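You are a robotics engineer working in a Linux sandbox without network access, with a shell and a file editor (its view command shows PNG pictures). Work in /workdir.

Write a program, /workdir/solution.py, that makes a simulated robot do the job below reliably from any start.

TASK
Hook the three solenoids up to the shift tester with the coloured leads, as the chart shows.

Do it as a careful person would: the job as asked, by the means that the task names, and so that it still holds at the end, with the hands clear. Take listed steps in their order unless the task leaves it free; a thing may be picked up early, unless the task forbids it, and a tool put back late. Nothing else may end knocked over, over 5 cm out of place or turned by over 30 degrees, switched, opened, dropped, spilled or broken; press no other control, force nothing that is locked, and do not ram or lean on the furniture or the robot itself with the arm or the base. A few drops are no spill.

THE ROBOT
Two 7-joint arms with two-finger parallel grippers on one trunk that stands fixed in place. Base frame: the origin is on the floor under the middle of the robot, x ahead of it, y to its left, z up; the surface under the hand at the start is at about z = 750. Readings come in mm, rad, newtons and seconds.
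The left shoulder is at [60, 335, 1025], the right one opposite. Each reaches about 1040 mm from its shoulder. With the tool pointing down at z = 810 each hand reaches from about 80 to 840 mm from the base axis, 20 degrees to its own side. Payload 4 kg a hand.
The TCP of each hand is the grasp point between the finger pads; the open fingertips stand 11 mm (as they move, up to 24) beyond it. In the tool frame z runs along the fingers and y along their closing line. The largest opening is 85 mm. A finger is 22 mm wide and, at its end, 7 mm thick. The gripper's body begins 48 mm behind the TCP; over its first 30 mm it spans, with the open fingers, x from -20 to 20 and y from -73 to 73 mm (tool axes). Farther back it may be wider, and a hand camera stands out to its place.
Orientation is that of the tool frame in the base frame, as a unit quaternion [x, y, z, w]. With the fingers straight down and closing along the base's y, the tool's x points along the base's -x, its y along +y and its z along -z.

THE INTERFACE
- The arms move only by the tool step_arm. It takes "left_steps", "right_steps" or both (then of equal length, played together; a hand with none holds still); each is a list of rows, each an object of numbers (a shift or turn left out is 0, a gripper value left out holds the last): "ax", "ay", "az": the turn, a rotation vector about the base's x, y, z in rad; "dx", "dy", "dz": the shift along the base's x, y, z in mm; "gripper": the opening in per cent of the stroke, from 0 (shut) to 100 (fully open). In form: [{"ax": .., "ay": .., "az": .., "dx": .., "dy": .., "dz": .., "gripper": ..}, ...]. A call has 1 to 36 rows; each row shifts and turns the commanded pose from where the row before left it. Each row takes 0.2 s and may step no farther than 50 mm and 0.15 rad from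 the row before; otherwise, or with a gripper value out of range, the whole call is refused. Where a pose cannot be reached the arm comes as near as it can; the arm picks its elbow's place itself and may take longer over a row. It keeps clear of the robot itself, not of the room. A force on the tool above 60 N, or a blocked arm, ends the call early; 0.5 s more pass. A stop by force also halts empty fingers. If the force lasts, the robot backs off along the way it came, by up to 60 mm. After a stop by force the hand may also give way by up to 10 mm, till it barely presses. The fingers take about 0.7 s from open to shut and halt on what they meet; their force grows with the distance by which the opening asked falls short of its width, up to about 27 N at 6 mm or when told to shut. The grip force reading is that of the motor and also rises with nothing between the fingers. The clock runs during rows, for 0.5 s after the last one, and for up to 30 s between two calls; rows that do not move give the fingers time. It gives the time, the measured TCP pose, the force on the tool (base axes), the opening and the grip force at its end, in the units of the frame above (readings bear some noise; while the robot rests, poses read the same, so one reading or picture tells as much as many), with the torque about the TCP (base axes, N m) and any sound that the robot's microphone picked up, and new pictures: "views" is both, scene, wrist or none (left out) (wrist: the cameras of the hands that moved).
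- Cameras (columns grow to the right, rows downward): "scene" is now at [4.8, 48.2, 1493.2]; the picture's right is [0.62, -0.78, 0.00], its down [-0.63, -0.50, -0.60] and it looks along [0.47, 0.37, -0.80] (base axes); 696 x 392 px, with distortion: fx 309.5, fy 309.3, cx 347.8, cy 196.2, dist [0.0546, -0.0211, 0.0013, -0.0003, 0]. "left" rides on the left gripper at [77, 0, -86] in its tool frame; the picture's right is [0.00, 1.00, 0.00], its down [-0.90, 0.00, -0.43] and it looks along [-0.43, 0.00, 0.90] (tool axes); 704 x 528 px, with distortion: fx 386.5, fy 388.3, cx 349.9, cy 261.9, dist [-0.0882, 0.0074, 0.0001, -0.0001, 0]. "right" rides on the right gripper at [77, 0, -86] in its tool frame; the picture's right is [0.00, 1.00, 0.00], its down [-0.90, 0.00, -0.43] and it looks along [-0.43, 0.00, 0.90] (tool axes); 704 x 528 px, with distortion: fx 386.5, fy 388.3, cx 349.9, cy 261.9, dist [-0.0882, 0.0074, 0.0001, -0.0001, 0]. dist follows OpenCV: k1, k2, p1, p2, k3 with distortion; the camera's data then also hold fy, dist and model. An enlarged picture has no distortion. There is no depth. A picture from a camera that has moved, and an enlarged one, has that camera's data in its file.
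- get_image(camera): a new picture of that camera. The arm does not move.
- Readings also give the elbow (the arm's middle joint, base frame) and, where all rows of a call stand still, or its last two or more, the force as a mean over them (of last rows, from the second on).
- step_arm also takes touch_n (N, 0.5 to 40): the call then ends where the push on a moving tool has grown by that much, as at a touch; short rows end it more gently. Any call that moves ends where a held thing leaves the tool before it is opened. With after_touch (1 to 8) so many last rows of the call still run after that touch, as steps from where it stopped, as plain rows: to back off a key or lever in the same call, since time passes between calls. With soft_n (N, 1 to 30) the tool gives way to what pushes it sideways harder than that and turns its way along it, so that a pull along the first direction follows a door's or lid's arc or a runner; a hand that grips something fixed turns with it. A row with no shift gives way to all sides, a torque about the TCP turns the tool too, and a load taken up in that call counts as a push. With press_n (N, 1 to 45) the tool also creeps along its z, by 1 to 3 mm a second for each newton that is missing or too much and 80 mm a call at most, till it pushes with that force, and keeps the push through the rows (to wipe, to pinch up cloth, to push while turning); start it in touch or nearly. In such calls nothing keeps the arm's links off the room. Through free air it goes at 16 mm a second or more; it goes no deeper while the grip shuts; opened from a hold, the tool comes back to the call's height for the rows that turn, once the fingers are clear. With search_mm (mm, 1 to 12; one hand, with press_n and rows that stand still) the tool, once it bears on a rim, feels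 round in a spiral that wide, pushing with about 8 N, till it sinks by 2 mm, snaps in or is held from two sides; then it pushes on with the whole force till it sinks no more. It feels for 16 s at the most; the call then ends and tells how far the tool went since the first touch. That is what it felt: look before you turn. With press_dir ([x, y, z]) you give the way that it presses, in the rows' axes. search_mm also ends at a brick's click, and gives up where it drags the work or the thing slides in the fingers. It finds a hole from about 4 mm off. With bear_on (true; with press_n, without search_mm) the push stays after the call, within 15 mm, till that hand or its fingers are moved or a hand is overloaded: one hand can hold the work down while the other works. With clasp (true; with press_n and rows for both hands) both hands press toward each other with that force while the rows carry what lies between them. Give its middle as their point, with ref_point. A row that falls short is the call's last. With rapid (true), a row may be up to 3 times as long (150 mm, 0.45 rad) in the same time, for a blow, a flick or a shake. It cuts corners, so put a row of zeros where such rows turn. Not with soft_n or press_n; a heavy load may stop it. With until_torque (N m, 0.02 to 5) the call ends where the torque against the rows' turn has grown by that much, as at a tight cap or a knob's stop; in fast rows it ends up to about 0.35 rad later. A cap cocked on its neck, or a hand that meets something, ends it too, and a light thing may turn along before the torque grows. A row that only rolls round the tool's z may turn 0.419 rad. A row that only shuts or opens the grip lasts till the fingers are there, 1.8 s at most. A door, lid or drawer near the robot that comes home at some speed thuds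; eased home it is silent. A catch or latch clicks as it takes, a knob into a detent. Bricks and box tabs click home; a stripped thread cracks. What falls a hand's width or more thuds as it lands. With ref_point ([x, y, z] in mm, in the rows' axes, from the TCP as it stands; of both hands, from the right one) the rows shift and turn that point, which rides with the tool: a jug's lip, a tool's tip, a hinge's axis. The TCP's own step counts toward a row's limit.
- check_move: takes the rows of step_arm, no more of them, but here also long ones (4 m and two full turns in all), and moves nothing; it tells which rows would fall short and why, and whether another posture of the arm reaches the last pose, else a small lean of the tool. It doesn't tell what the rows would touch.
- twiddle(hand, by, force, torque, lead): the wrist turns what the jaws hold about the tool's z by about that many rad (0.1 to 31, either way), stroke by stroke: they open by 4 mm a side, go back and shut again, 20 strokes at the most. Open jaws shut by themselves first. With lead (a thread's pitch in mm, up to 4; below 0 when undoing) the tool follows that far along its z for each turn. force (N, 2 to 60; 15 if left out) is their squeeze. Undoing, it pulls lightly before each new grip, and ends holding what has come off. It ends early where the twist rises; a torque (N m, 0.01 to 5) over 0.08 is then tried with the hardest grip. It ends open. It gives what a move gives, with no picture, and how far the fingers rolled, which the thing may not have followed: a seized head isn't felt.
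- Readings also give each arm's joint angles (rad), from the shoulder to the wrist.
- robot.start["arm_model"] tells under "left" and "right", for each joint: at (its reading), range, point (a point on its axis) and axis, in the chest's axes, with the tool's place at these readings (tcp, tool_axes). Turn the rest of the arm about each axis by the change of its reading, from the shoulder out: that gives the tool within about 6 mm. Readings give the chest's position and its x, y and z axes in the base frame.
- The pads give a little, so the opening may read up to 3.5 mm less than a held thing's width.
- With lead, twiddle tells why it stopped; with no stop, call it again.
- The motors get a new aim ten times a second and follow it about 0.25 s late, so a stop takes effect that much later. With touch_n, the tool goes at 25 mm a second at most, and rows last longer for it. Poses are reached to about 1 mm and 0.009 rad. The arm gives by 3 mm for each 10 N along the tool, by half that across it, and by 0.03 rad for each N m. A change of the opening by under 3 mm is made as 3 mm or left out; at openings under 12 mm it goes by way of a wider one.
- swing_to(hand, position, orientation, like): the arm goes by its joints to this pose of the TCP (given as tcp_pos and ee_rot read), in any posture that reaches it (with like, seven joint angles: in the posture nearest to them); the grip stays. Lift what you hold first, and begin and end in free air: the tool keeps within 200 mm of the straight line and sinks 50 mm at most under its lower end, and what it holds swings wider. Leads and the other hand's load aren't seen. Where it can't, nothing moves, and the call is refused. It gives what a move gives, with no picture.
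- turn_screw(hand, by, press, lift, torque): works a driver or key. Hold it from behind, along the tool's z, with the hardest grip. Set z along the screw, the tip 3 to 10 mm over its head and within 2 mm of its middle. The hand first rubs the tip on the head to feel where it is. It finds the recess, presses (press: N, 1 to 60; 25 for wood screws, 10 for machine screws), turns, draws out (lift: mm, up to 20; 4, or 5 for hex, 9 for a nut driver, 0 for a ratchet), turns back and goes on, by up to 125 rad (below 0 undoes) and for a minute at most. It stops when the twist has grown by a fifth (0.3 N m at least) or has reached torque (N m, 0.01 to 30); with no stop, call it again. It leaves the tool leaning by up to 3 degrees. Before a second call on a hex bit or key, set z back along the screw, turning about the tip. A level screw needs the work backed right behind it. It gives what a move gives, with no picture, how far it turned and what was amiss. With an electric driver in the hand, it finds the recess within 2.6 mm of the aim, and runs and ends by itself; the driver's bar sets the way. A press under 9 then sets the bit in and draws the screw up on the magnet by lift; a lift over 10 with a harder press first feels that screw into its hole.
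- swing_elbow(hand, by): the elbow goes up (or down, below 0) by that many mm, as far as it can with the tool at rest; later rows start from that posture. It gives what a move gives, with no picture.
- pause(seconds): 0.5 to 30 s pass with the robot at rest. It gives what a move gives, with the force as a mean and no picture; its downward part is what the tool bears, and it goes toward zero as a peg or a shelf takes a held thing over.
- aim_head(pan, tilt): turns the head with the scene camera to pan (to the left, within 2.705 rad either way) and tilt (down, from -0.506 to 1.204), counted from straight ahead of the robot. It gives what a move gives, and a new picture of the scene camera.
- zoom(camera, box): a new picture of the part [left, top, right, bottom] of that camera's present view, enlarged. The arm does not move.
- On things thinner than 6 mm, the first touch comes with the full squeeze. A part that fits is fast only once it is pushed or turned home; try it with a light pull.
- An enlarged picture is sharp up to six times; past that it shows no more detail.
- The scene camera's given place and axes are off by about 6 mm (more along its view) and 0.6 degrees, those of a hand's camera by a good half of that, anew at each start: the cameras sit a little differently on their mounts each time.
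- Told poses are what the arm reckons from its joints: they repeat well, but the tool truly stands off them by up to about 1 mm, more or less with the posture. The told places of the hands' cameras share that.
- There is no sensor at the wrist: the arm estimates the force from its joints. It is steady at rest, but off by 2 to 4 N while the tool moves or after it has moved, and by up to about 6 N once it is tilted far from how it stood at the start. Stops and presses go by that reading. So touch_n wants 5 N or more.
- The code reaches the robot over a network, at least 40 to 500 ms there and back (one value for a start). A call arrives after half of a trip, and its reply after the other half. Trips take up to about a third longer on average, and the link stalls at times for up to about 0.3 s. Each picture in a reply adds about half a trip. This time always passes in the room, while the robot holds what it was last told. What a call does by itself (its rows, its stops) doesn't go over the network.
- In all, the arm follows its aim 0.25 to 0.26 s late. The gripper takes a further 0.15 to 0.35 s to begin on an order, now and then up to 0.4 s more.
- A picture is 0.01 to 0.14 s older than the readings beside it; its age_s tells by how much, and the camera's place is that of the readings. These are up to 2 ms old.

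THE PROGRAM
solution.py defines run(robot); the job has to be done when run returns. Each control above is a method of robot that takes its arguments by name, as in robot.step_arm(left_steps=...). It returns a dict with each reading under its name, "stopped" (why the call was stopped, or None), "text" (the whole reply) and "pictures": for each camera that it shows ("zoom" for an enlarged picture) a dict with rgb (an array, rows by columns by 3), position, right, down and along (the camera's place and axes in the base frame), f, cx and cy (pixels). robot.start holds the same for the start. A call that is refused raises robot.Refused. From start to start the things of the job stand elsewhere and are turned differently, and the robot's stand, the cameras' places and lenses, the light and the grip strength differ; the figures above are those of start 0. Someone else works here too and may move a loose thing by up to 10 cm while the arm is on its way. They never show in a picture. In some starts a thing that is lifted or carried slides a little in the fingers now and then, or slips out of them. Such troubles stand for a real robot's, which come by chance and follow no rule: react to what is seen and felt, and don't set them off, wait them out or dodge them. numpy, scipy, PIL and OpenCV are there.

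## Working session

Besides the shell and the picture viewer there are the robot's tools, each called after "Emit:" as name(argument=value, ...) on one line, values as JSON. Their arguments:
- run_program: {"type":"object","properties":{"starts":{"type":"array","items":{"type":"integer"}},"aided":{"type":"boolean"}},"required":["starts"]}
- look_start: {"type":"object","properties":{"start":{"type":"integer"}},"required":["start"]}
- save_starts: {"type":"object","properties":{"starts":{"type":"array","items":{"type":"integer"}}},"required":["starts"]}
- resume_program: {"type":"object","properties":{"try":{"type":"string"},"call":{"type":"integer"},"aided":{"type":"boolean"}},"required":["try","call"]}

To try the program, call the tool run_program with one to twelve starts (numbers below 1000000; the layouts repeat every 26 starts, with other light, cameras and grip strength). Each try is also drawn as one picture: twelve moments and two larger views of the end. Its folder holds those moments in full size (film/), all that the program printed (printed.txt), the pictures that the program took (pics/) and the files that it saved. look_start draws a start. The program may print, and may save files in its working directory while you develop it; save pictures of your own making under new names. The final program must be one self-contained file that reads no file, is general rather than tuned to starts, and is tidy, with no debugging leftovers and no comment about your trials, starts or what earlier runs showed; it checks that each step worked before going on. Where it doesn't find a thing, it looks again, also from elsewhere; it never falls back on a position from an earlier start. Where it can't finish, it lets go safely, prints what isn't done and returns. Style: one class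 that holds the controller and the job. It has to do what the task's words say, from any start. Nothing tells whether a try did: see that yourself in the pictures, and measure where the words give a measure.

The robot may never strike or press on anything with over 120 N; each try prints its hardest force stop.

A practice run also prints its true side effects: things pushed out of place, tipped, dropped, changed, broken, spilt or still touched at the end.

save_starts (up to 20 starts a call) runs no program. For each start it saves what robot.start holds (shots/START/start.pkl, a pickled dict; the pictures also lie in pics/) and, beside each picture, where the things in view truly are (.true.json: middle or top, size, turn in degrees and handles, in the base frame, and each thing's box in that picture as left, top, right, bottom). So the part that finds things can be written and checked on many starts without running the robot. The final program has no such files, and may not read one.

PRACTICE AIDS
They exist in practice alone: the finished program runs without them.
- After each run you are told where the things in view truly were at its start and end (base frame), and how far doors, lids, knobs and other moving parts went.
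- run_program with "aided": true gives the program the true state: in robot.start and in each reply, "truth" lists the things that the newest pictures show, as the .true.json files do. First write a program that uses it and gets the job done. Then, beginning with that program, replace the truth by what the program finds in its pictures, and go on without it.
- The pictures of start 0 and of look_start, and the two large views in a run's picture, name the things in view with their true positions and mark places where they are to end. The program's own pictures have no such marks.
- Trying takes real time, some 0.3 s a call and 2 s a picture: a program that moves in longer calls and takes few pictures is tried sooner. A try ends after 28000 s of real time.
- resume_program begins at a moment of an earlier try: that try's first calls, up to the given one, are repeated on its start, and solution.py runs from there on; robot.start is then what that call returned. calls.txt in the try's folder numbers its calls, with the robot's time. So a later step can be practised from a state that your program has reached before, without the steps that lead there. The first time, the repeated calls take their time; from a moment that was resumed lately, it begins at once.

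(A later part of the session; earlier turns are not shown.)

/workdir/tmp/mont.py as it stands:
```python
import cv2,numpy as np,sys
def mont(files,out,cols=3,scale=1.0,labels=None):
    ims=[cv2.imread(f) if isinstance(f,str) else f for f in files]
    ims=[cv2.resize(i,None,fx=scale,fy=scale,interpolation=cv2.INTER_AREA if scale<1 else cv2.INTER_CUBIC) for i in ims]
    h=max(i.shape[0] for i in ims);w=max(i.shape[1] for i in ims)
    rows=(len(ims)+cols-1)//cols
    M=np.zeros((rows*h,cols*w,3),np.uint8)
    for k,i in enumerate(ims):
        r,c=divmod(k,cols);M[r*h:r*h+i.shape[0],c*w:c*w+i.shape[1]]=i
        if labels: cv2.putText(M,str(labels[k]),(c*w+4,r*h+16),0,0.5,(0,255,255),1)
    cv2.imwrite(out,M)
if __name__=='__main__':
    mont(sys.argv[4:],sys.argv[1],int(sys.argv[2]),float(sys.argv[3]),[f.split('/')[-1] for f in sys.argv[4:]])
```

View /workdir/tmp/m1.png

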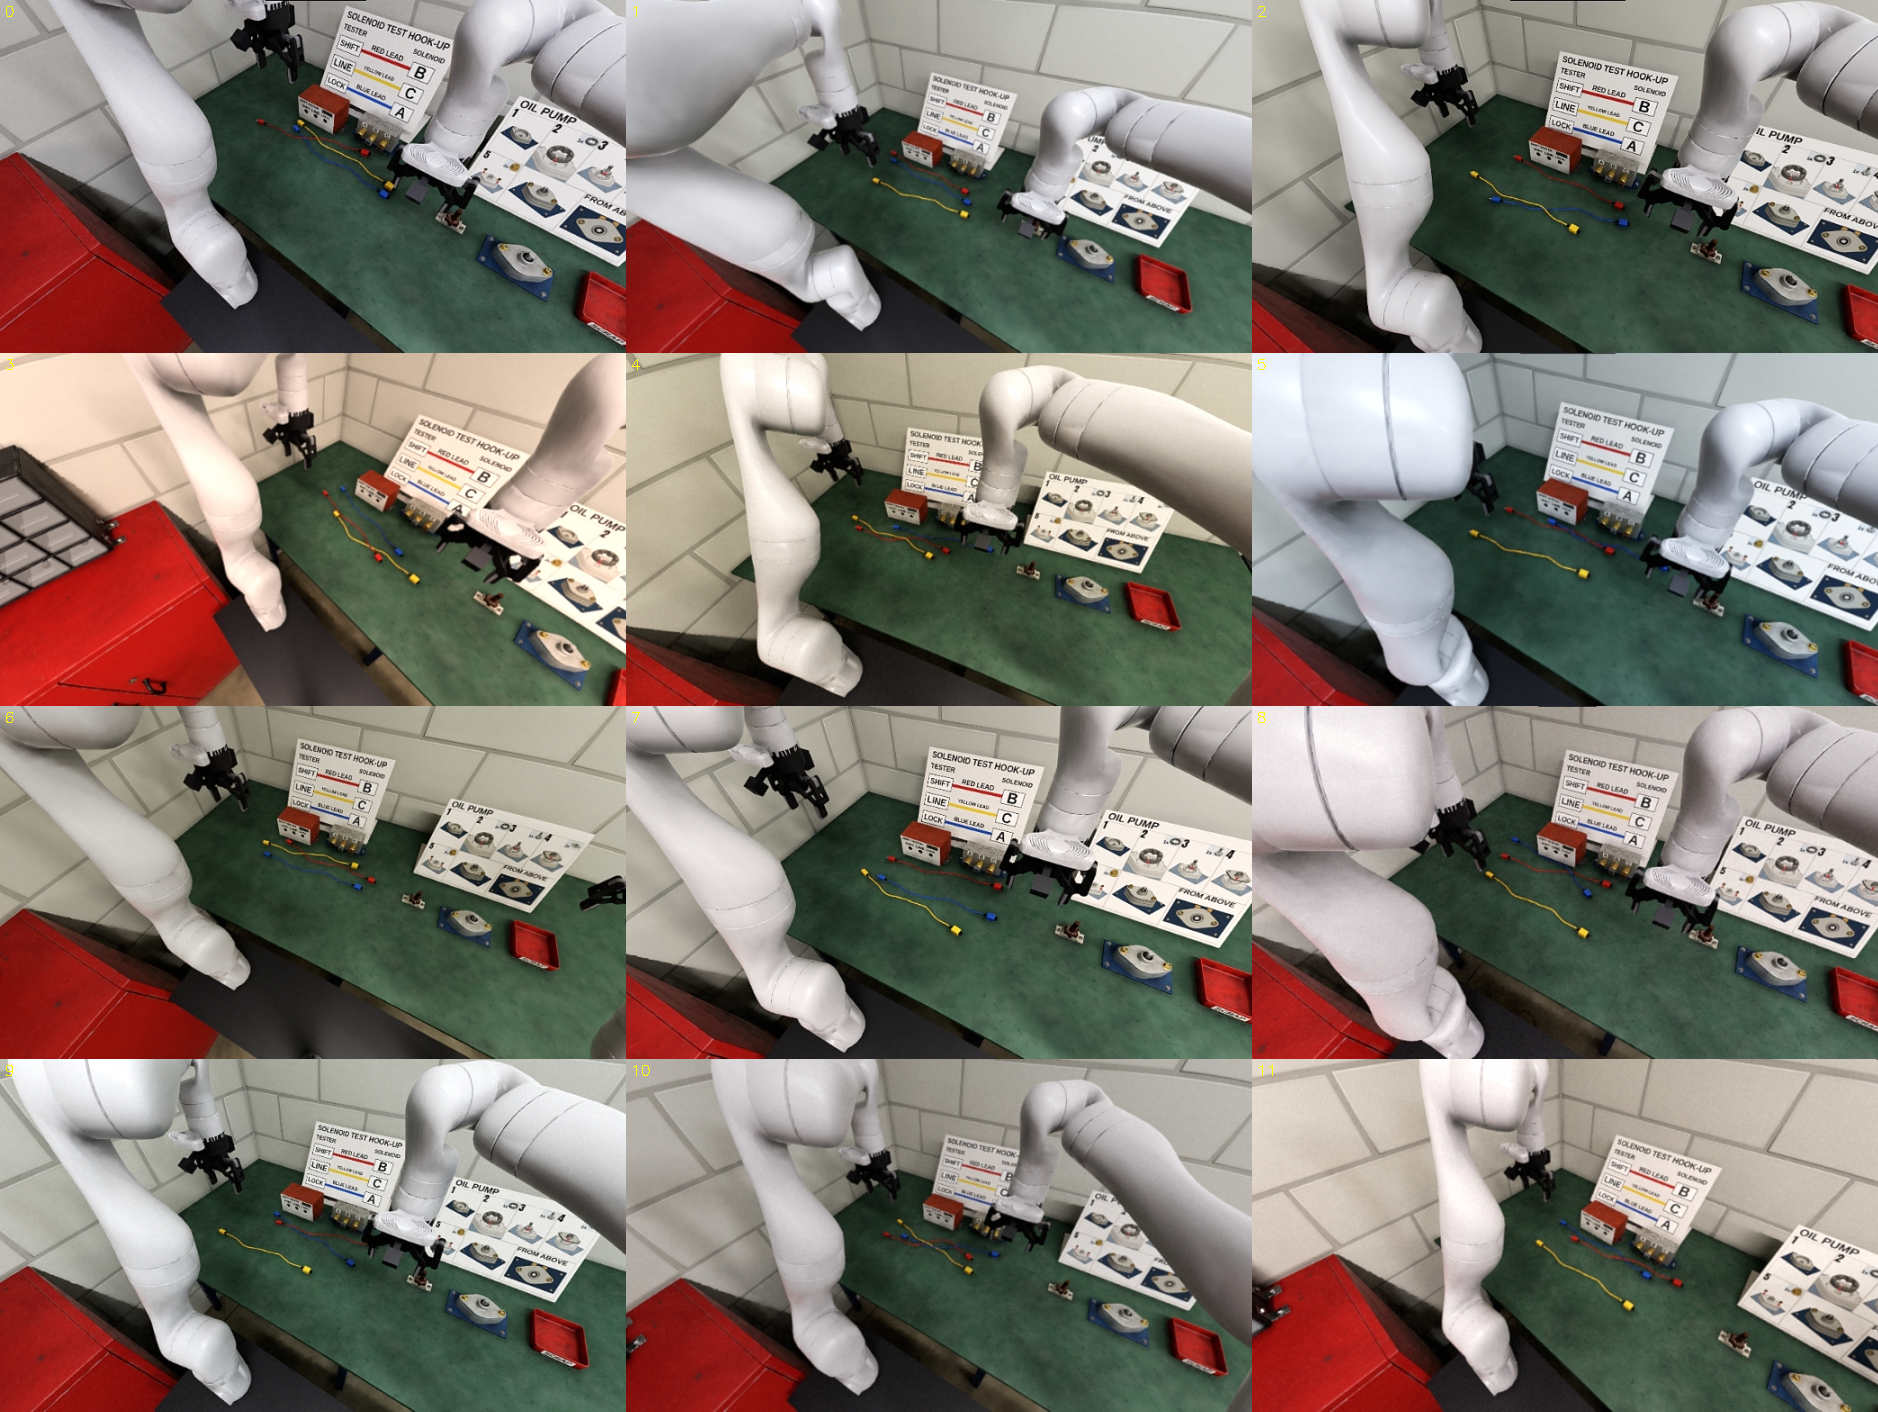

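View /workdir/tmp/m2.png

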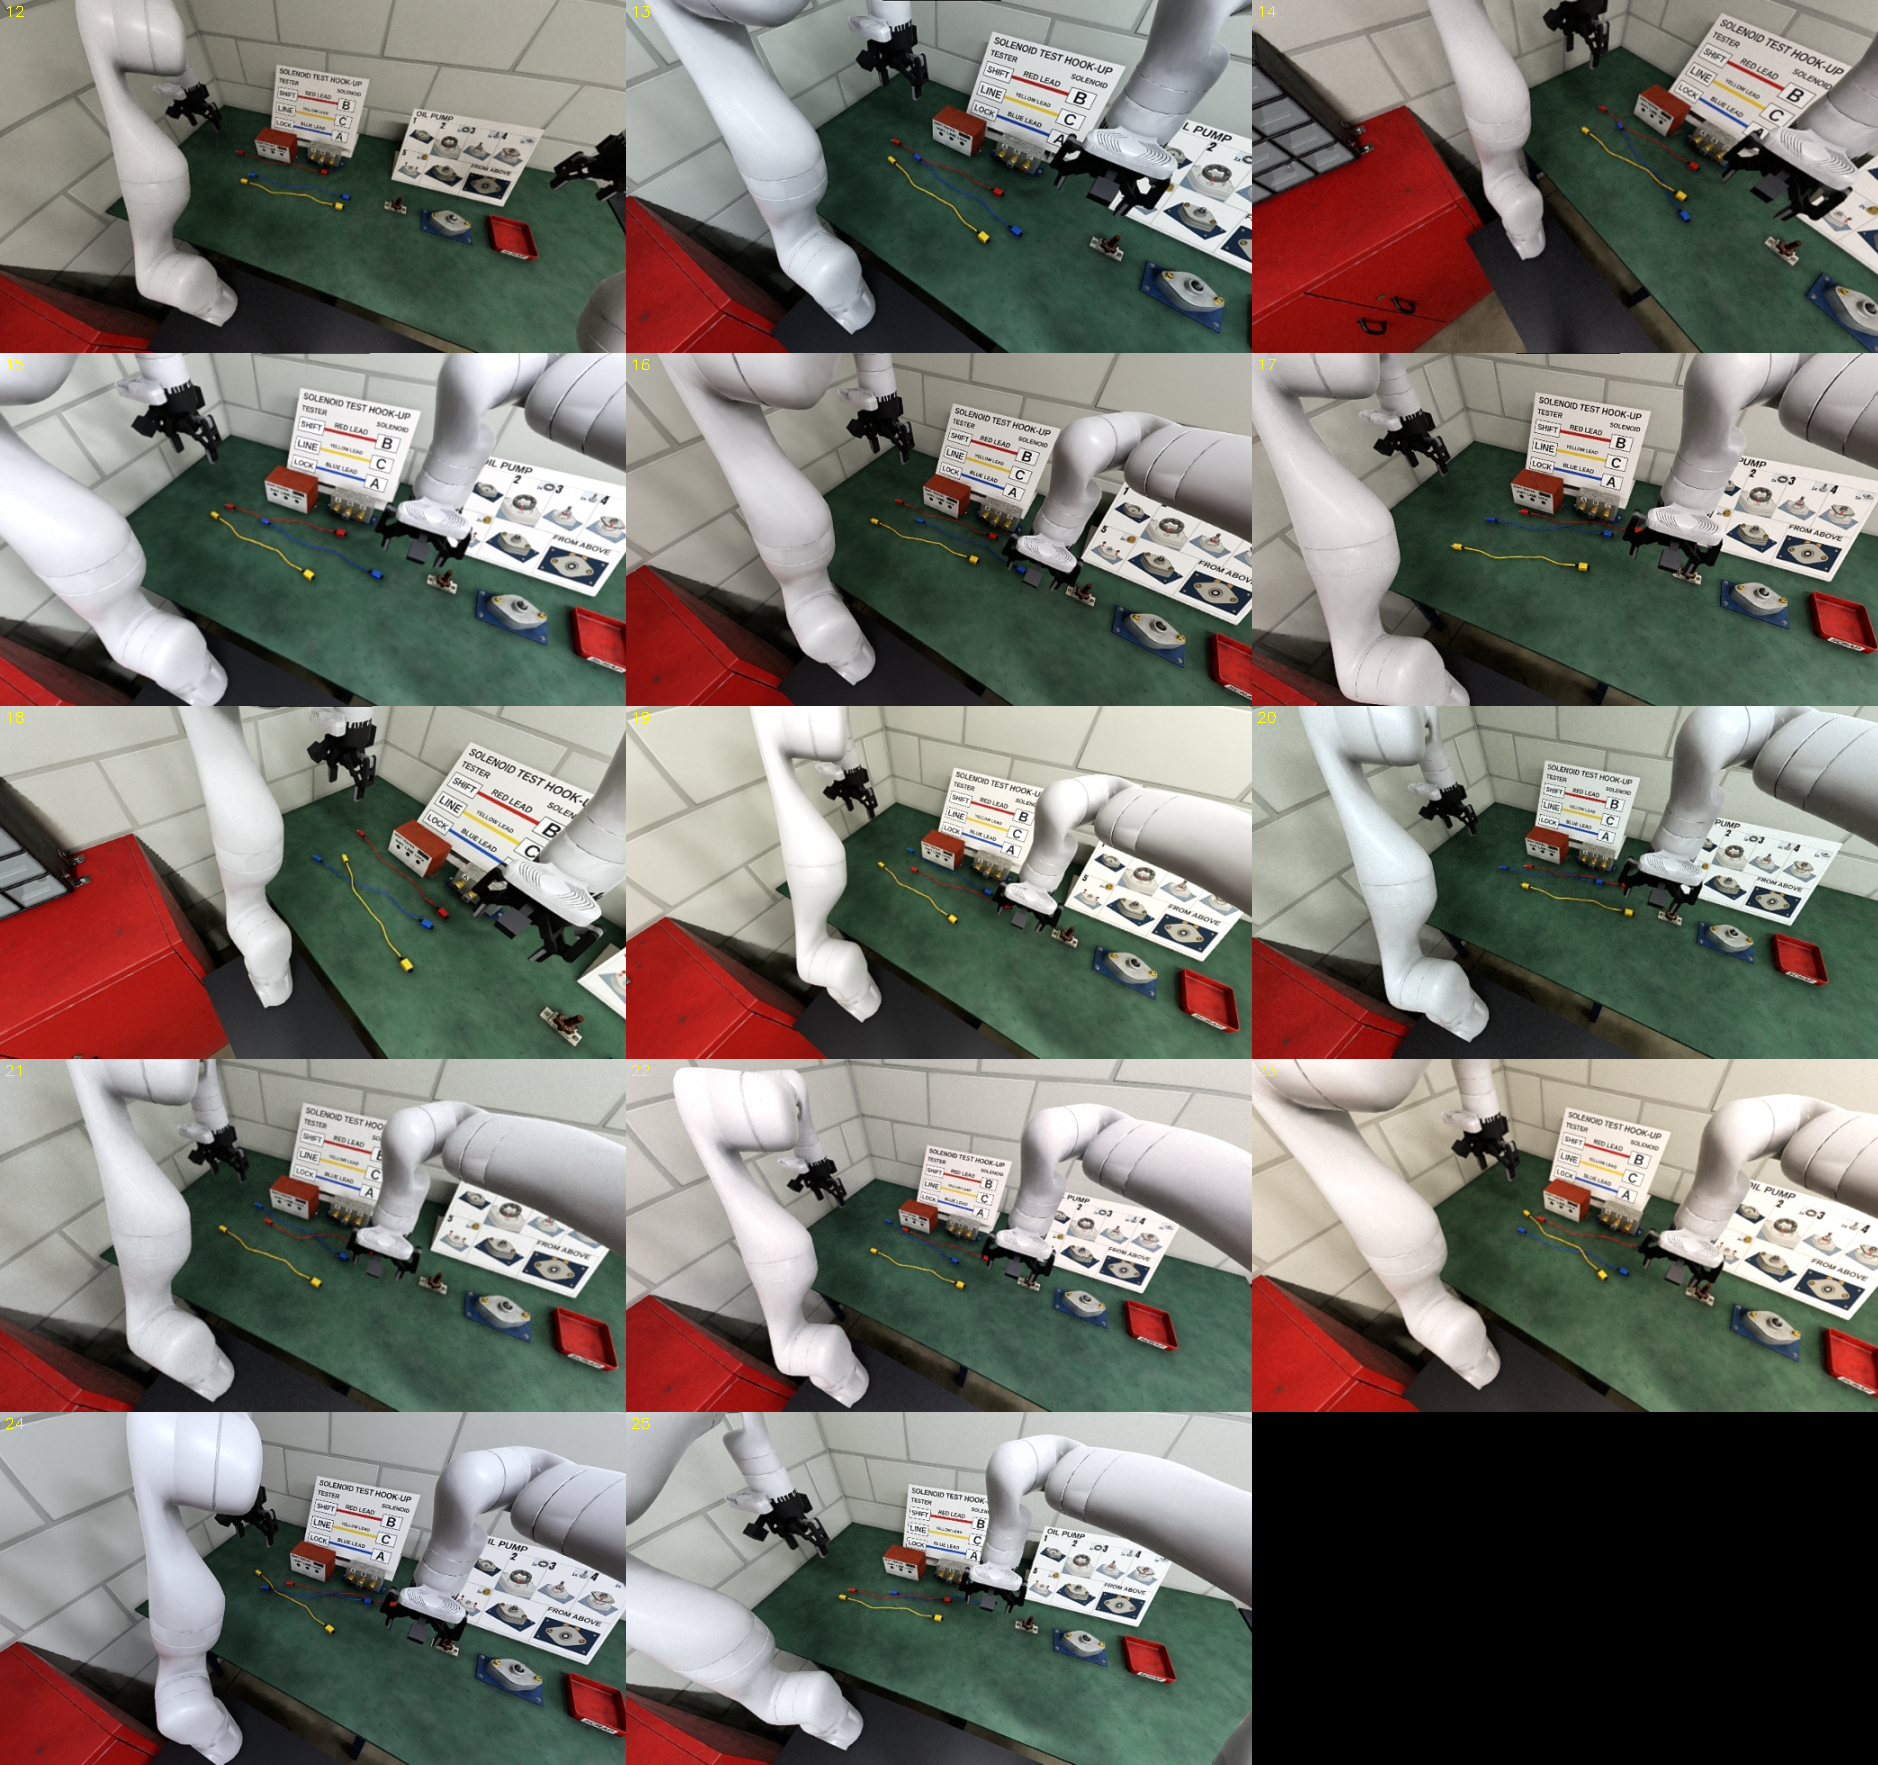

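```bash
cd /workdir; python3 -c "
import sys;sys.path.insert(0,'tmp')
from mont import mont
import cv2
mont([cv2.imread(f'shots/{i}/pics/000_left.png')[::-1,::-1].copy() for i in range(0,12)],'tmp/m1.png',4,0.7,list(range(12)))
"
```

```text
(no output)
```

View /workdir/tmp/m1.png

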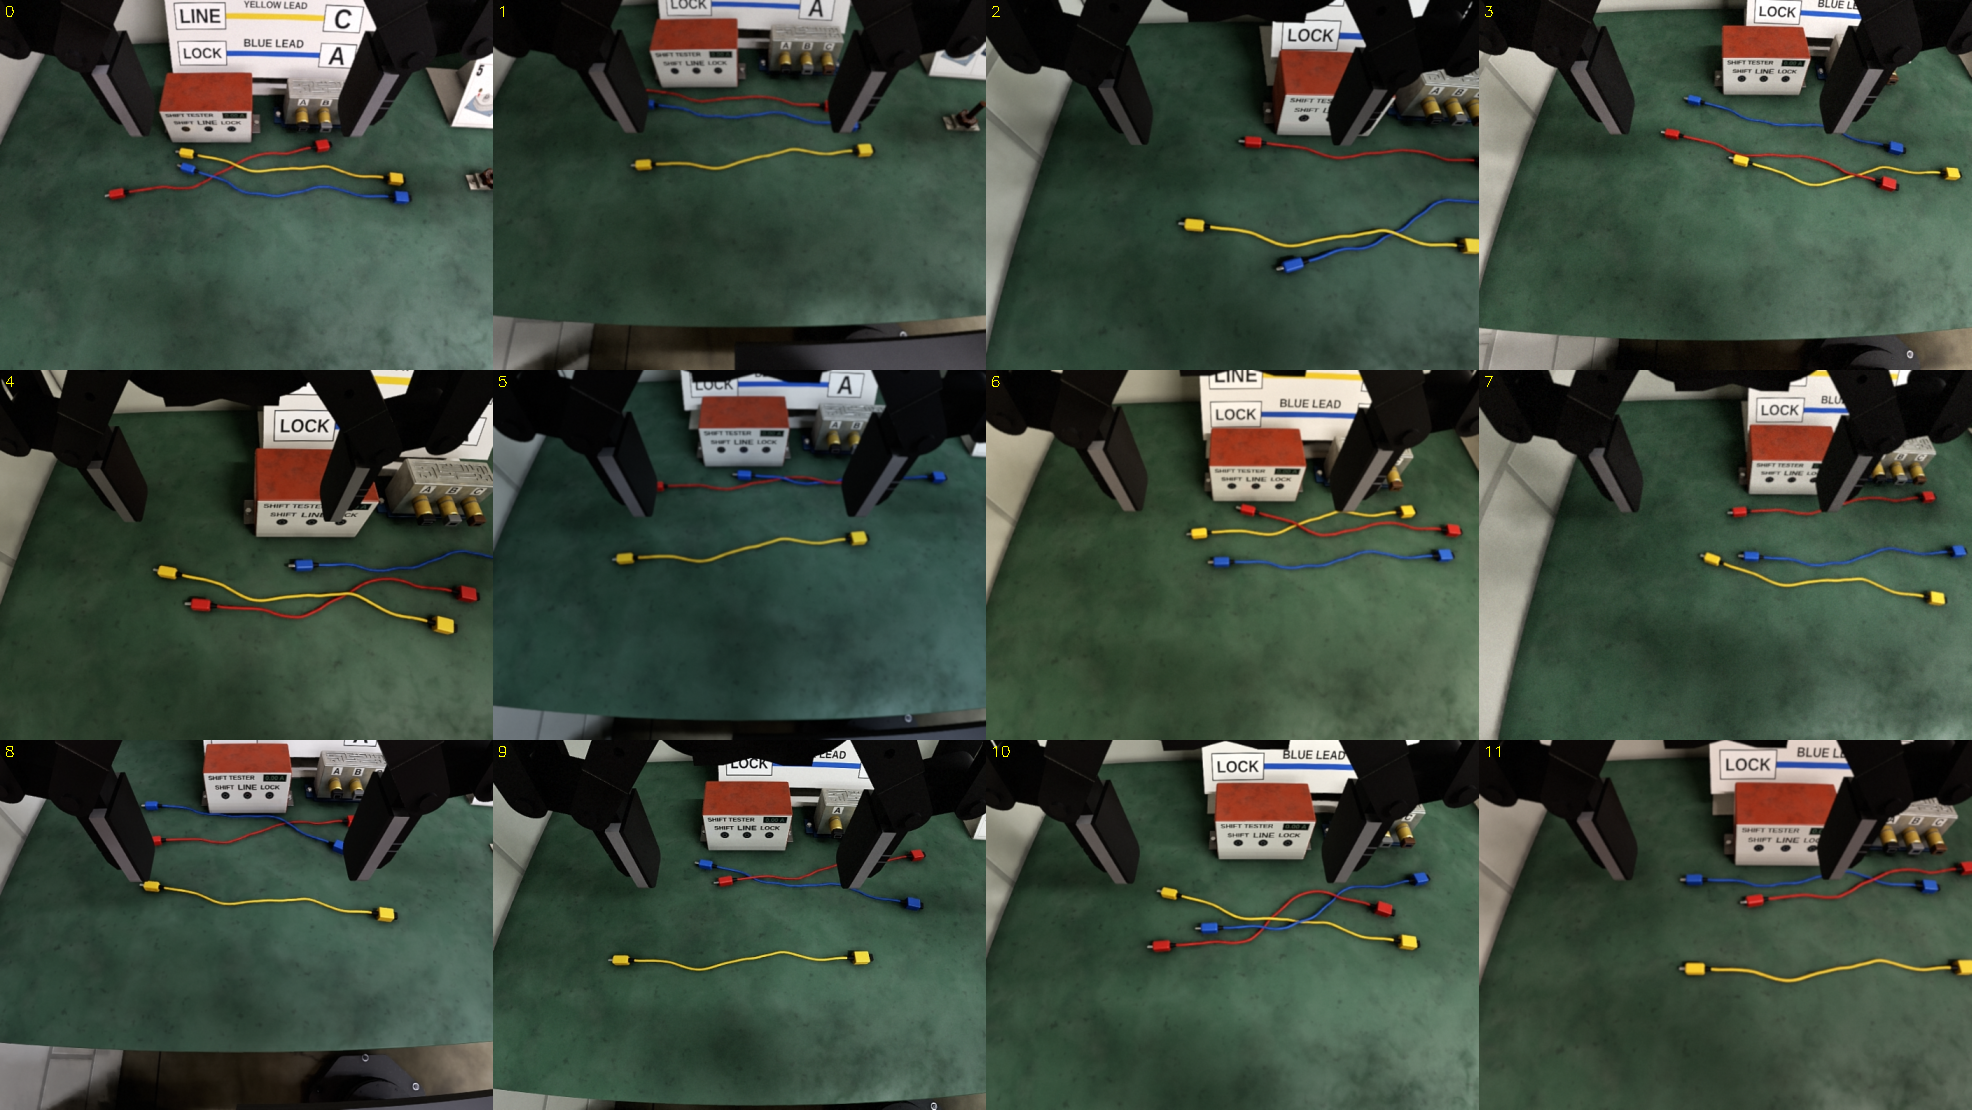

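```bash
cd /workdir; cat > solution.py <<'E'
import numpy as np, cv2, pickle
from scipy.spatial.transform import Rotation as Rot
DOWN=np.diag([-1.,1,-1])
def tool(yaw=0,pitch=0):
    return Rot.from_euler('z',yaw).as_matrix()@Rot.from_euler('y',-pitch).as_matrix()@DOWN
class J:
    def __init__(s,r): s.r=r; s.st=r.start; s.n=0
    def pose(s,h): return np.array(s.st[h+'_tcp_pos']),Rot.from_quat(s.st[h+'_ee_rot']).as_matrix()
    def move(s,h,p,R,grip=None,**k):
        p0,R0=s.pose(h); d=np.array(p)-p0; w=Rot.from_matrix(R@R0.T).as_rotvec()
        n=int(max(1,np.ceil(np.linalg.norm(d)/35),np.ceil(np.linalg.norm(w)/.12)))
        row=dict(zip(['dx','dy','dz','ax','ay','az'],map(float,np.r_[d,w]/n)))
        if grip is not None: row['gripper']=grip
        s.st=s.r.step_arm(**{h+'_steps':[row]*n+[{}]},**k); print(s.st['text'][:600]); 
    def zoom(s,c,b):
        z=s.r.zoom(camera=c,box=b); p=z['pictures']['zoom']; print({k:(v if k!='rgb' else v.shape) for k,v in p.items()}); print(z['text'])
def run(robot):
    j=J(robot)
    print(robot.start.get('truth'))
    j.move('right',[350,-300,1080],DOWN)
    j.move('left',[600,520,860],tool(0,0.6),views='both')
    print(j.st.get('truth'))
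    j.zoom('left',[176,132,528,396])
    j.move('left',[640,330,840],tool(0,0.7),views='both')
    j.zoom('left',[176,132,528,396])
    j.zoom('left',[264,232,440,364])
    j.move('left',[640,330,900],tool(0,0),views='both')
    j.move('left',[649,316,830],tool(0,0),views='both')
    j.zoom('left',[264,132,440,264])
    j.move('left',[538,720,830],tool(0,0),views='both')
    j.zoom('left',[264,132,440,264])
    j.move('left',[538,660,900],tool(0,0))
    j.move('left',[649,230,900],tool(0,0))
    j.move('left',[649,270,810],tool(1.57,0.7),views='both')
    j.zoom('left',[264,182,440,314])
E
```

```text
(no output)
```

Emit:
run_program(starts=[0], aided=true)

```text
start 0: the program ran to its end; ended at 27 s after 15 calls; force stops 0; side effects: none; picture: runs/004_start0/film.png
truly, at the start (base frame, mm): red test lead middle [593.0, 517.0, 753.0]; red round-pin plug middle [538.0, 720.0, 757.0], turned 12.0 degrees; red flat connector middle [649.0, 316.0, 757.0], turned -168.0 degrees; yellow test lead middle [598.0, 385.0, 754.0]; yellow round-pin plug middle [629.0, 593.0, 757.0], turned -10.0 degrees; yellow flat connector middle [574.0, 176.0, 757.0], turned 173.0 degrees; blue test lead middle [552.0, 383.0, 753.0]; blue round-pin plug middle [593.0, 586.0, 758.0], turned -18.0 degrees; blue flat connector middle [534.0, 175.0, 757.0], turned 176.0 degrees; scored rotor middle [570.0, -30.0, 787.0], turned -90.0 degrees; flange nut middle [550.0, -160.0, 801.0], turned -90.0 degrees; pump cover middle [550.0, -210.0, 799.0], turned -90.0 degrees; new rotor middle [550.0, -210.0, 796.0], turned -90.0 degrees
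truly, at the end (base frame, mm): red test lead middle [593.0, 517.0, 753.0]; red round-pin plug middle [538.0, 720.0, 757.0], turned 12.0 degrees; red flat connector middle [649.0, 316.0, 757.0], turned -168.0 degrees; yellow test lead middle [598.0, 385.0, 754.0]; yellow round-pin plug middle [629.0, 593.0, 757.0], turned -10.0 degrees; yellow flat connector middle [574.0, 176.0, 757.0], turned 173.0 degrees; blue test lead middle [552.0, 383.0, 753.0]; blue round-pin plug middle [593.0, 586.0, 758.0], turned -18.0 degrees; blue flat connector middle [534.0, 175.0, 757.0], turned 176.0 degrees; hook-up chart middle [888.0, 420.0, 908.0], turned -91.0 degrees; scored rotor middle [570.0, -30.0, 787.0], turned -90.0 degrees; pump cover middle [550.0, -210.0, 799.0], turned -90.0 degrees; new rotor middle [550.0, -210.0, 796.0], turned -90.0 degrees; flange nut middle [550.0, -160.0, 801.0], turned -90.0 degrees; scrap tray middle [570.0, -410.0, 766.0], turned -90.0 degrees
_joint angles: [0.365, -0.051, 0.251, 1.799, 0.012, 1.391, 3.026]
right_elbow: [43.9, -341.9, 14
{'position': array([461.6, 719.7, 916.3]), 'right': array([-2.9e-03,  1.0e+00,  9.0e-04]), 'down': array([0.9037, 0.0022, 0.4282]), 'along': array([ 0.4282,  0.0021, -0.9037]), 'f': 1520.7, 'cx': 343.5, 'cy': 516.3, 'age_s': 0.105, 'rgb': (525, 704, 3)}
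3.93 times; it has an f, cx and cy of its own
time: 18.8
left_tcp_pos: [537.8, 660.3, 900.2]
left_ee_rot: [-0.001, 1.0, 0.0, -0.001]
left_force: [1.1, 0.2, 0.7]
left_torque: [-0.03, 0.25, -0.22]
left_gripper_width: 85.0
left_finger_force: 0.1
left_joint angles: [-1.04, 0.991, -1.049, 1.175, -2.313, -1.398, 0.091]
left_elbow: [228.9, 635.0, 1260.0]
right_tcp_pos: [350.2, -299.6, 1079.2]
right_ee_rot: [0.0, 1.0, 0.0, 0.0]
right_force: [-0.5, 0.4, 0.2]
right_torque: [0.13, -0.12, -0.13]
right_gripper_width: 85.0
right_finger_force: 0.0
right_joint angles: [0.365, -0.051, 0.251, 1.799, 0.012, 1.391, 3.026]
right_elbow: [43.9, -341.9, 1445.0]

time: 22.4
left_tcp_pos: [649.9, 229.3, 899.8]
left_ee_rot: [0.003, 1.0, 0.003, 0.0]
left_force: [0.3, 0.3, -0.1]
left_torque: [0.0, 0.11, -0.14]
left_gripper_width: 85.0
left_finger_force: 0.0
left_joint angles: [-0.216, 0.995, -0.972, 1.094, -2.356, -1.403, -0.621]
left_elbow: [400.0, 413.0, 1258.2]
right_tcp_pos: [350.2, -299.6, 1079.2]
right_ee_rot: [0.0, 1.0, 0.0, 0.0]
right_force: [-0.3, -0.1, 0.1]
right_torque: [0.18, -0.14, -0.11]
right_gripper_width: 85.0
right_finger_force: 0.0
right_joint angles: [0.365, -0.051, 0.251, 1.799, 0.012, 1.391, 3.026]
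right_elbow: [43.9, -341.9, 1445.0]

time: 26.2
left_tcp_pos: [649.8, 259.9, 816.2]
left_ee_rot: [-0.661, 0.669, 0.229, 0.252]
left_force: [-1.1, -10.9, 8.6]
left_torque: [0.03, -0.51, -0.6]
left_gripper_width: 86.1
left_finger_force: 0.9
left_joint angles: [0.29, 1.117, -0.344, 1.04, -2.213, -1.482, -2.377]
left_elbow: [423.2, 227.9, 1210.9]
right_tcp_pos: [350.1, -299.8, 1079.2]
right_ee_rot: [0.0, 1.0, 0.0, 0.0]
right_force: [0.3, -0.4, 0.3]
right_torque: [0.1, 0.09, -0.01]
right_gripper_width: 85.0
right_finger_force: 0.0
right_joint angles: [0.365, -0.051, 0.251, 1.799, 0.012, 1.391, 3.026]
right_elbow: [43.9, -341.9, 1445.0
{'position': array([647.2, 145.9, 832.8]), 'right': array([-0.9993,  0.0221, -0.0299]), 'down': array([-0.018 ,  0.4171,  0.9087]), 'along': array([ 0.0326,  0.9086, -0.4163]), 'f': 1531.4, 'cx': 343.4, 'cy': 318.0, 'age_s': 0.131, 'rgb': (525, 704, 3)}
3.96 times; it has an f, cx and cy of its own
```

```bash
cd /workdir; ls runs/004_start0 runs/004_start0/pics; cat runs/004_start0/calls.txt | cut -c1-200; grep -n "name" runs/004_start0/printed.txt | cut -c1-4000; grep -E "left_tcp|left_force|stop|short" runs/004_start0/printed.txt
```

```text
runs/004_start0:
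calls.txt
film
film.png
pics
printed.txt
solution.py

runs/004_start0/pics:
000_left.json
000_left.png
000_right.json
000_right.png
000_scene.json
000_scene.png
002_left.json
002_left.png
002_scene.json
002_scene.png
003_zoom.json
003_zoom.png
004_left.json
004_left.png
004_scene.json
004_scene.png
005_zoom.json
005_zoom.png
006_zoom.json
006_zoom.png
007_left.json
007_left.png
007_scene.json
007_scene.png
008_left.json
008_left.png
008_scene.json
008_scene.png
009_zoom.json
009_zoom.png
010_left.json
010_left.png
010_scene.json
010_scene.png
011_zoom.json
011_zoom.png
015_left.json
015_left.png
015_scene.json
015_scene.png
016_zoom.json
016_zoom.png
1 3.0 s step_arm
2 6.0 s step_arm
3 6.3 s zoom
4 8.8 s step_arm
5 9.0 s zoom
6 9.2 s zoom
7 12.1 s step_arm
8 13.6 s step_arm
9 13.8 s zoom
10 17.1 s step_arm
11 17.4 s zoom
12 18.8 s step_arm
13 22.4 s step_arm
14 26.2 s step_arm
15 26.4 s zoom
1:[{'name': 'red test lead', 'centre': [593.0, 517.0, 753.0], 'corners': [[543.0, 698.0, 757.0], [645.0, 337.0, 757.0], [645.0, 337.0, 757.0], [543.0, 698.0, 757.0]], 'top_z': 757.0}, {'name': 'red round-pin plug', 'centre': [538.0, 720.0, 757.0], 'size': [15.0, 15.0, 48.0], 'yaw': 12.0, 'tilt': 90, 'foot_top_z': [750.0, 765.0]}, {'name': 'red flat connector', 'centre': [649.0, 316.0, 757.0], 'size': [20.0, 15.0, 47.0], 'yaw': -168.0, 'tilt': 90, 'foot_top_z': [750.0, 765.0]}, {'name': 'yellow test lead', 'centre': [598.0, 385.0, 754.0], 'corners': [[576.0, 197.0, 757.0], [576.0, 197.0, 757.0], [625.0, 572.0, 757.0], [625.0, 572.0, 757.0]], 'top_z': 757.0}, {'name': 'yellow round-pin plug', 'centre': [629.0, 593.0, 757.0], 'size': [15.0, 15.0, 48.0], 'yaw': -10.0, 'tilt': 90, 'foot_top_z': [750.0, 765.0]}, {'name': 'yellow flat connector', 'centre': [574.0, 176.0, 757.0], 'size': [20.0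, 15.0, 47.0], 'yaw': 173.0, 'tilt': 90, 'foot_top_z': [750.0, 765.0]}, {'name': 'blue test lead', 'centre': [552.0, 383.0, 753.0], 'corners': [[535.0, 196.0, 758.0], [535.0, 196.0, 758.0], [587.0, 566.0, 758.0], [587.0, 566.0, 758.0]], 'top_z': 758.0}, {'name': 'blue round-pin plug', 'centre': [593.0, 586.0, 758.0], 'size': [15.0, 15.0, 48.0], 'yaw': -18.0, 'tilt': 90, 'foot_top_z': [750.0, 765.0]}, {'name': 'blue flat connector', 'centre': [534.0, 175.0, 757.0], 'size': [20.0, 15.0, 47.0], 'yaw': 176.0, 'tilt': 90, 'foot_top_z': [750.0, 765.0]}, {'name': 'scored rotor', 'centre': [570.0, -30.0, 787.0], 'size': [39.0, 43.0, 66.0], 'yaw': -90.0, 'tilt': 0, 'foot_top_z': [754.0, 820.0]}, {'name': 'flange nut', 'centre': [550.0, -160.0, 801.0], 'size': [17.0, 17.0, 11.0], 'yaw': -90.0, 'tilt': 0, 'foot_top_z': [795.0, 806.0]}, {'name': 'pump cover', 'centre': [550.0, -210.0, 799.0], 'size': [126.0, 80.0, 25.0], 'yaw': -90.0, 'tilt': 0, 'foot_top_z': [786.0, 811.0]}, {'name': 'new rotor', 'centre': [550.0, -210.0, 796.0], 'size': [39.0, 43.0, 66.0], 'yaw': -90.0, 'tilt': 0, 'foot_top_z': [763.0, 829.0]}]
37:[{'name': 'red test lead', 'centre': [593.0, 517.0, 753.0], 'corners': [[543.0, 698.0, 757.0], [645.0, 337.0, 757.0], [645.0, 337.0, 757.0], [543.0, 698.0, 757.0]], 'top_z': 757.0}, {'name': 'red round-pin plug', 'centre': [538.0, 720.0, 757.0], 'size': [15.0, 15.0, 48.0], 'yaw': 12.0, 'tilt': 90, 'foot_top_z': [750.0, 765.0]}, {'name': 'red flat connector', 'centre': [649.0, 316.0, 757.0], 'size': [20.0, 15.0, 47.0], 'yaw': -168.0, 'tilt': 90, 'foot_top_z': [750.0, 765.0]}, {'name': 'yellow test lead', 'centre': [598.0, 385.0, 754.0], 'corners': [[576.0, 197.0, 757.0], [576.0, 197.0, 757.0], [625.0, 572.0, 757.0], [625.0, 572.0, 757.0]], 'top_z': 757.0}, {'name': 'yellow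 round-pin plug', 'centre': [629.0, 593.0, 757.0], 'size': [15.0, 15.0, 48.0], 'yaw': -10.0, 'tilt': 90, 'foot_top_z': [750.0, 765.0]}, {'name': 'yellow flat connector', 'centre': [574.0, 176.0, 757.0], 'size': [20.0, 15.0, 47.0], 'yaw': 173.0, 'tilt': 90, 'foot_top_z': [750.0, 765.0]}, {'name': 'blue test lead', 'centre': [552.0, 383.0, 753.0], 'corners': [[535.0, 196.0, 758.0], [535.0, 196.0, 758.0], [587.0, 566.0, 758.0], [587.0, 566.0, 758.0]], 'top_z': 758.0}, {'name': 'blue round-pin plug', 'centre': [593.0, 586.0, 758.0], 'size': [15.0, 15.0, 48.0], 'yaw': -18.0, 'tilt': 90, 'foot_top_z': [750.0, 765.0]}, {'name': 'blue flat connector', 'centre': [534.0, 175.0, 757.0], 'size': [20.0, 15.0, 47.0], 'yaw': 176.0, 'tilt': 90, 'foot_top_z': [750.0, 765.0]}, {'name': 'hook-up chart', 'centre': [888.0, 420.0, 908.0], 'size': [420.0, 193.0, 315.0], 'yaw': -91.0, 'tilt': 0, 'foot_top_z': [750.0, 1065.0]}, {'name': 'pump cover', 'centre': [550.0, -210.0, 799.0], 'size': [126.0, 80.0, 25.0], 'yaw': -90.0, 'tilt': 0, 'foot_top_z': [786.0, 811.0]}, {'name': 'new rotor', 'centre': [550.0, -210.0, 796.0], 'size': [39.0, 43.0, 66.0], 'yaw': -90.0, 'tilt': 0, 'foot_top_z': [763.0, 829.0]}, {'name': 'flange nut', 'centre': [550.0, -160.0, 801.0], 'size': [17.0, 17.0, 11.0], 'yaw': -90.0, 'tilt': 0, 'foot_top_z': [795.0, 806.0]}, {'name': 'scrap tray', 'centre': [570.0, -410.0, 766.0], 'size': [120.0, 130.0, 32.0], 'yaw': -90.0, 'tilt': 0, 'foot_top_z': [750.0, 782.0]}]
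left_tcp_pos: [412.7, 467.9, 1140.3]
left_force: [0.2, -0.7, 0.7]
left_tcp_pos: [599.6, 519.8, 860.1]
left_force: [0.0, -1.8, -0.2]
left_tcp_pos: [639.7, 329.9, 839.8]
left_force: [-0.2, -2.9, -0.4]
left_tcp_pos: [639.7, 329.6, 899.5]
left_force: [1.9, -0.3, 0.4]
left_tcp_pos: [649.2, 316.5, 830.3]
left_force: [0.5, -0.1, 1.3]
left_tcp_pos: [537.8, 719.8, 830.3]
left_force: [1.4, -0.6, 0.7]
left_tcp_pos: [537.8, 660.3, 900.2]
left_force: [1.1, 0.2, 0.7]
left_tcp_pos: [649.9, 229.3, 899.8]
left_force: [0.3, 0.3, -0.1]
left_tcp_pos: [649.8, 259.9, 816.2]
left_force: [-1.1, -10.9, 8.6]
```

View /workdir/runs/004_start0/film.png

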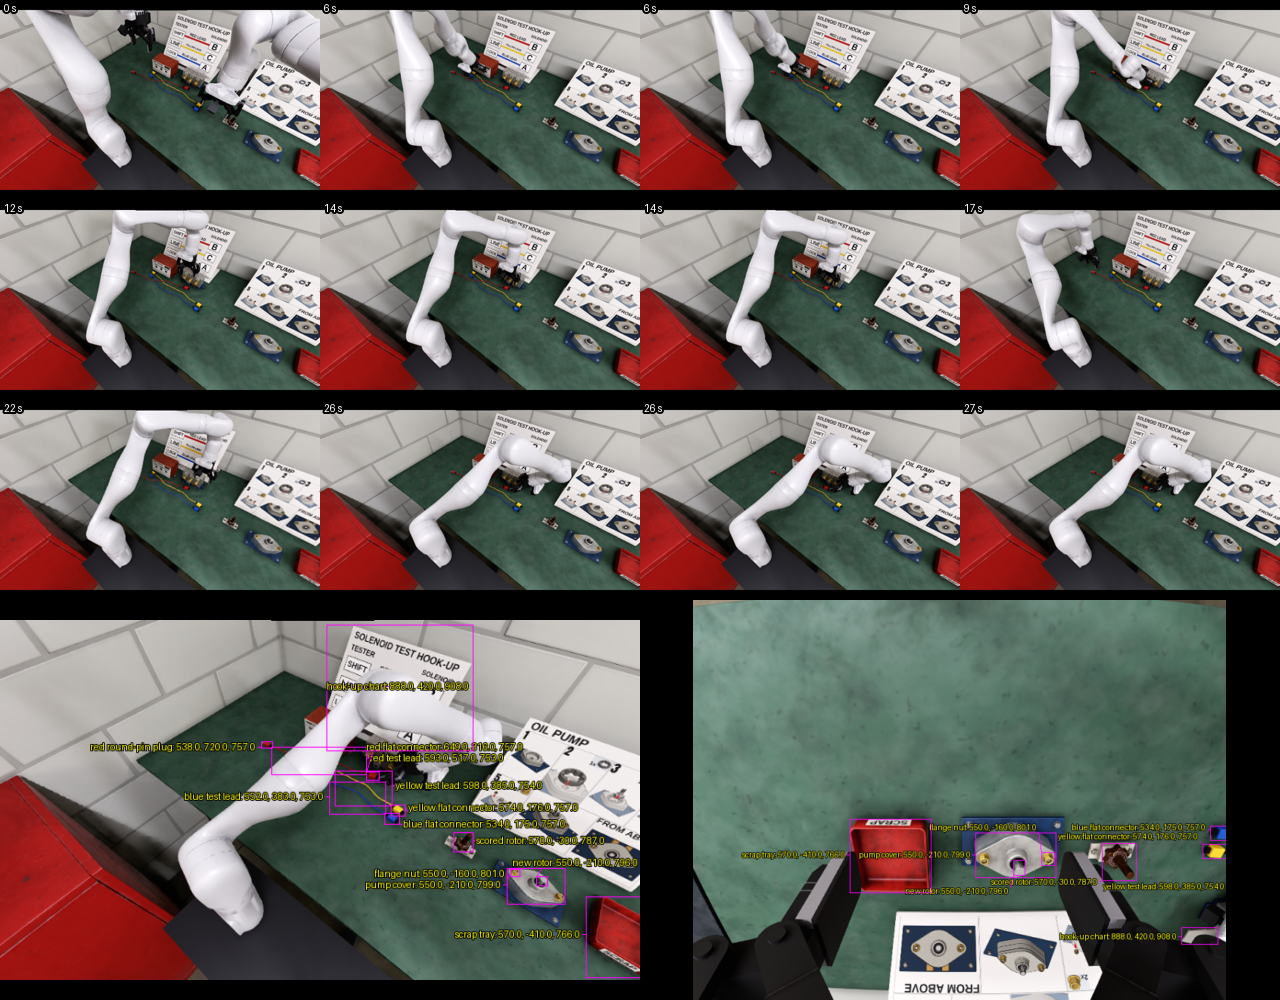

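```bash
cd /workdir; cat > tmp/v.py <<'E'
import sys,cv2,glob
sys.path.insert(0,'/workdir/tmp')
from mont import mont
# v.py rundir cols scale nums...
d=sys.argv[1]; cols=int(sys.argv[2]); sc=float(sys.argv[3])
fs=[]
for n in sys.argv[4:]:
    fs+= [f for f in sorted(glob.glob(f'{d}/pics/{n}*.png')) if 'scene' not in f or 'scene' in n]
ims=[cv2.imread(f) if 'scene' in f else cv2.imread(f)[::-1,::-1].copy() for f in fs]
mont(ims,'/workdir/tmp/v.png',cols,sc,[f.split('/')[-1] for f in fs])
E
python3 tmp/v.py runs/004_start0 3 0.9 002 003 004 005 006 007 008 009 010 011 015 016
```

```text
(no output)
```

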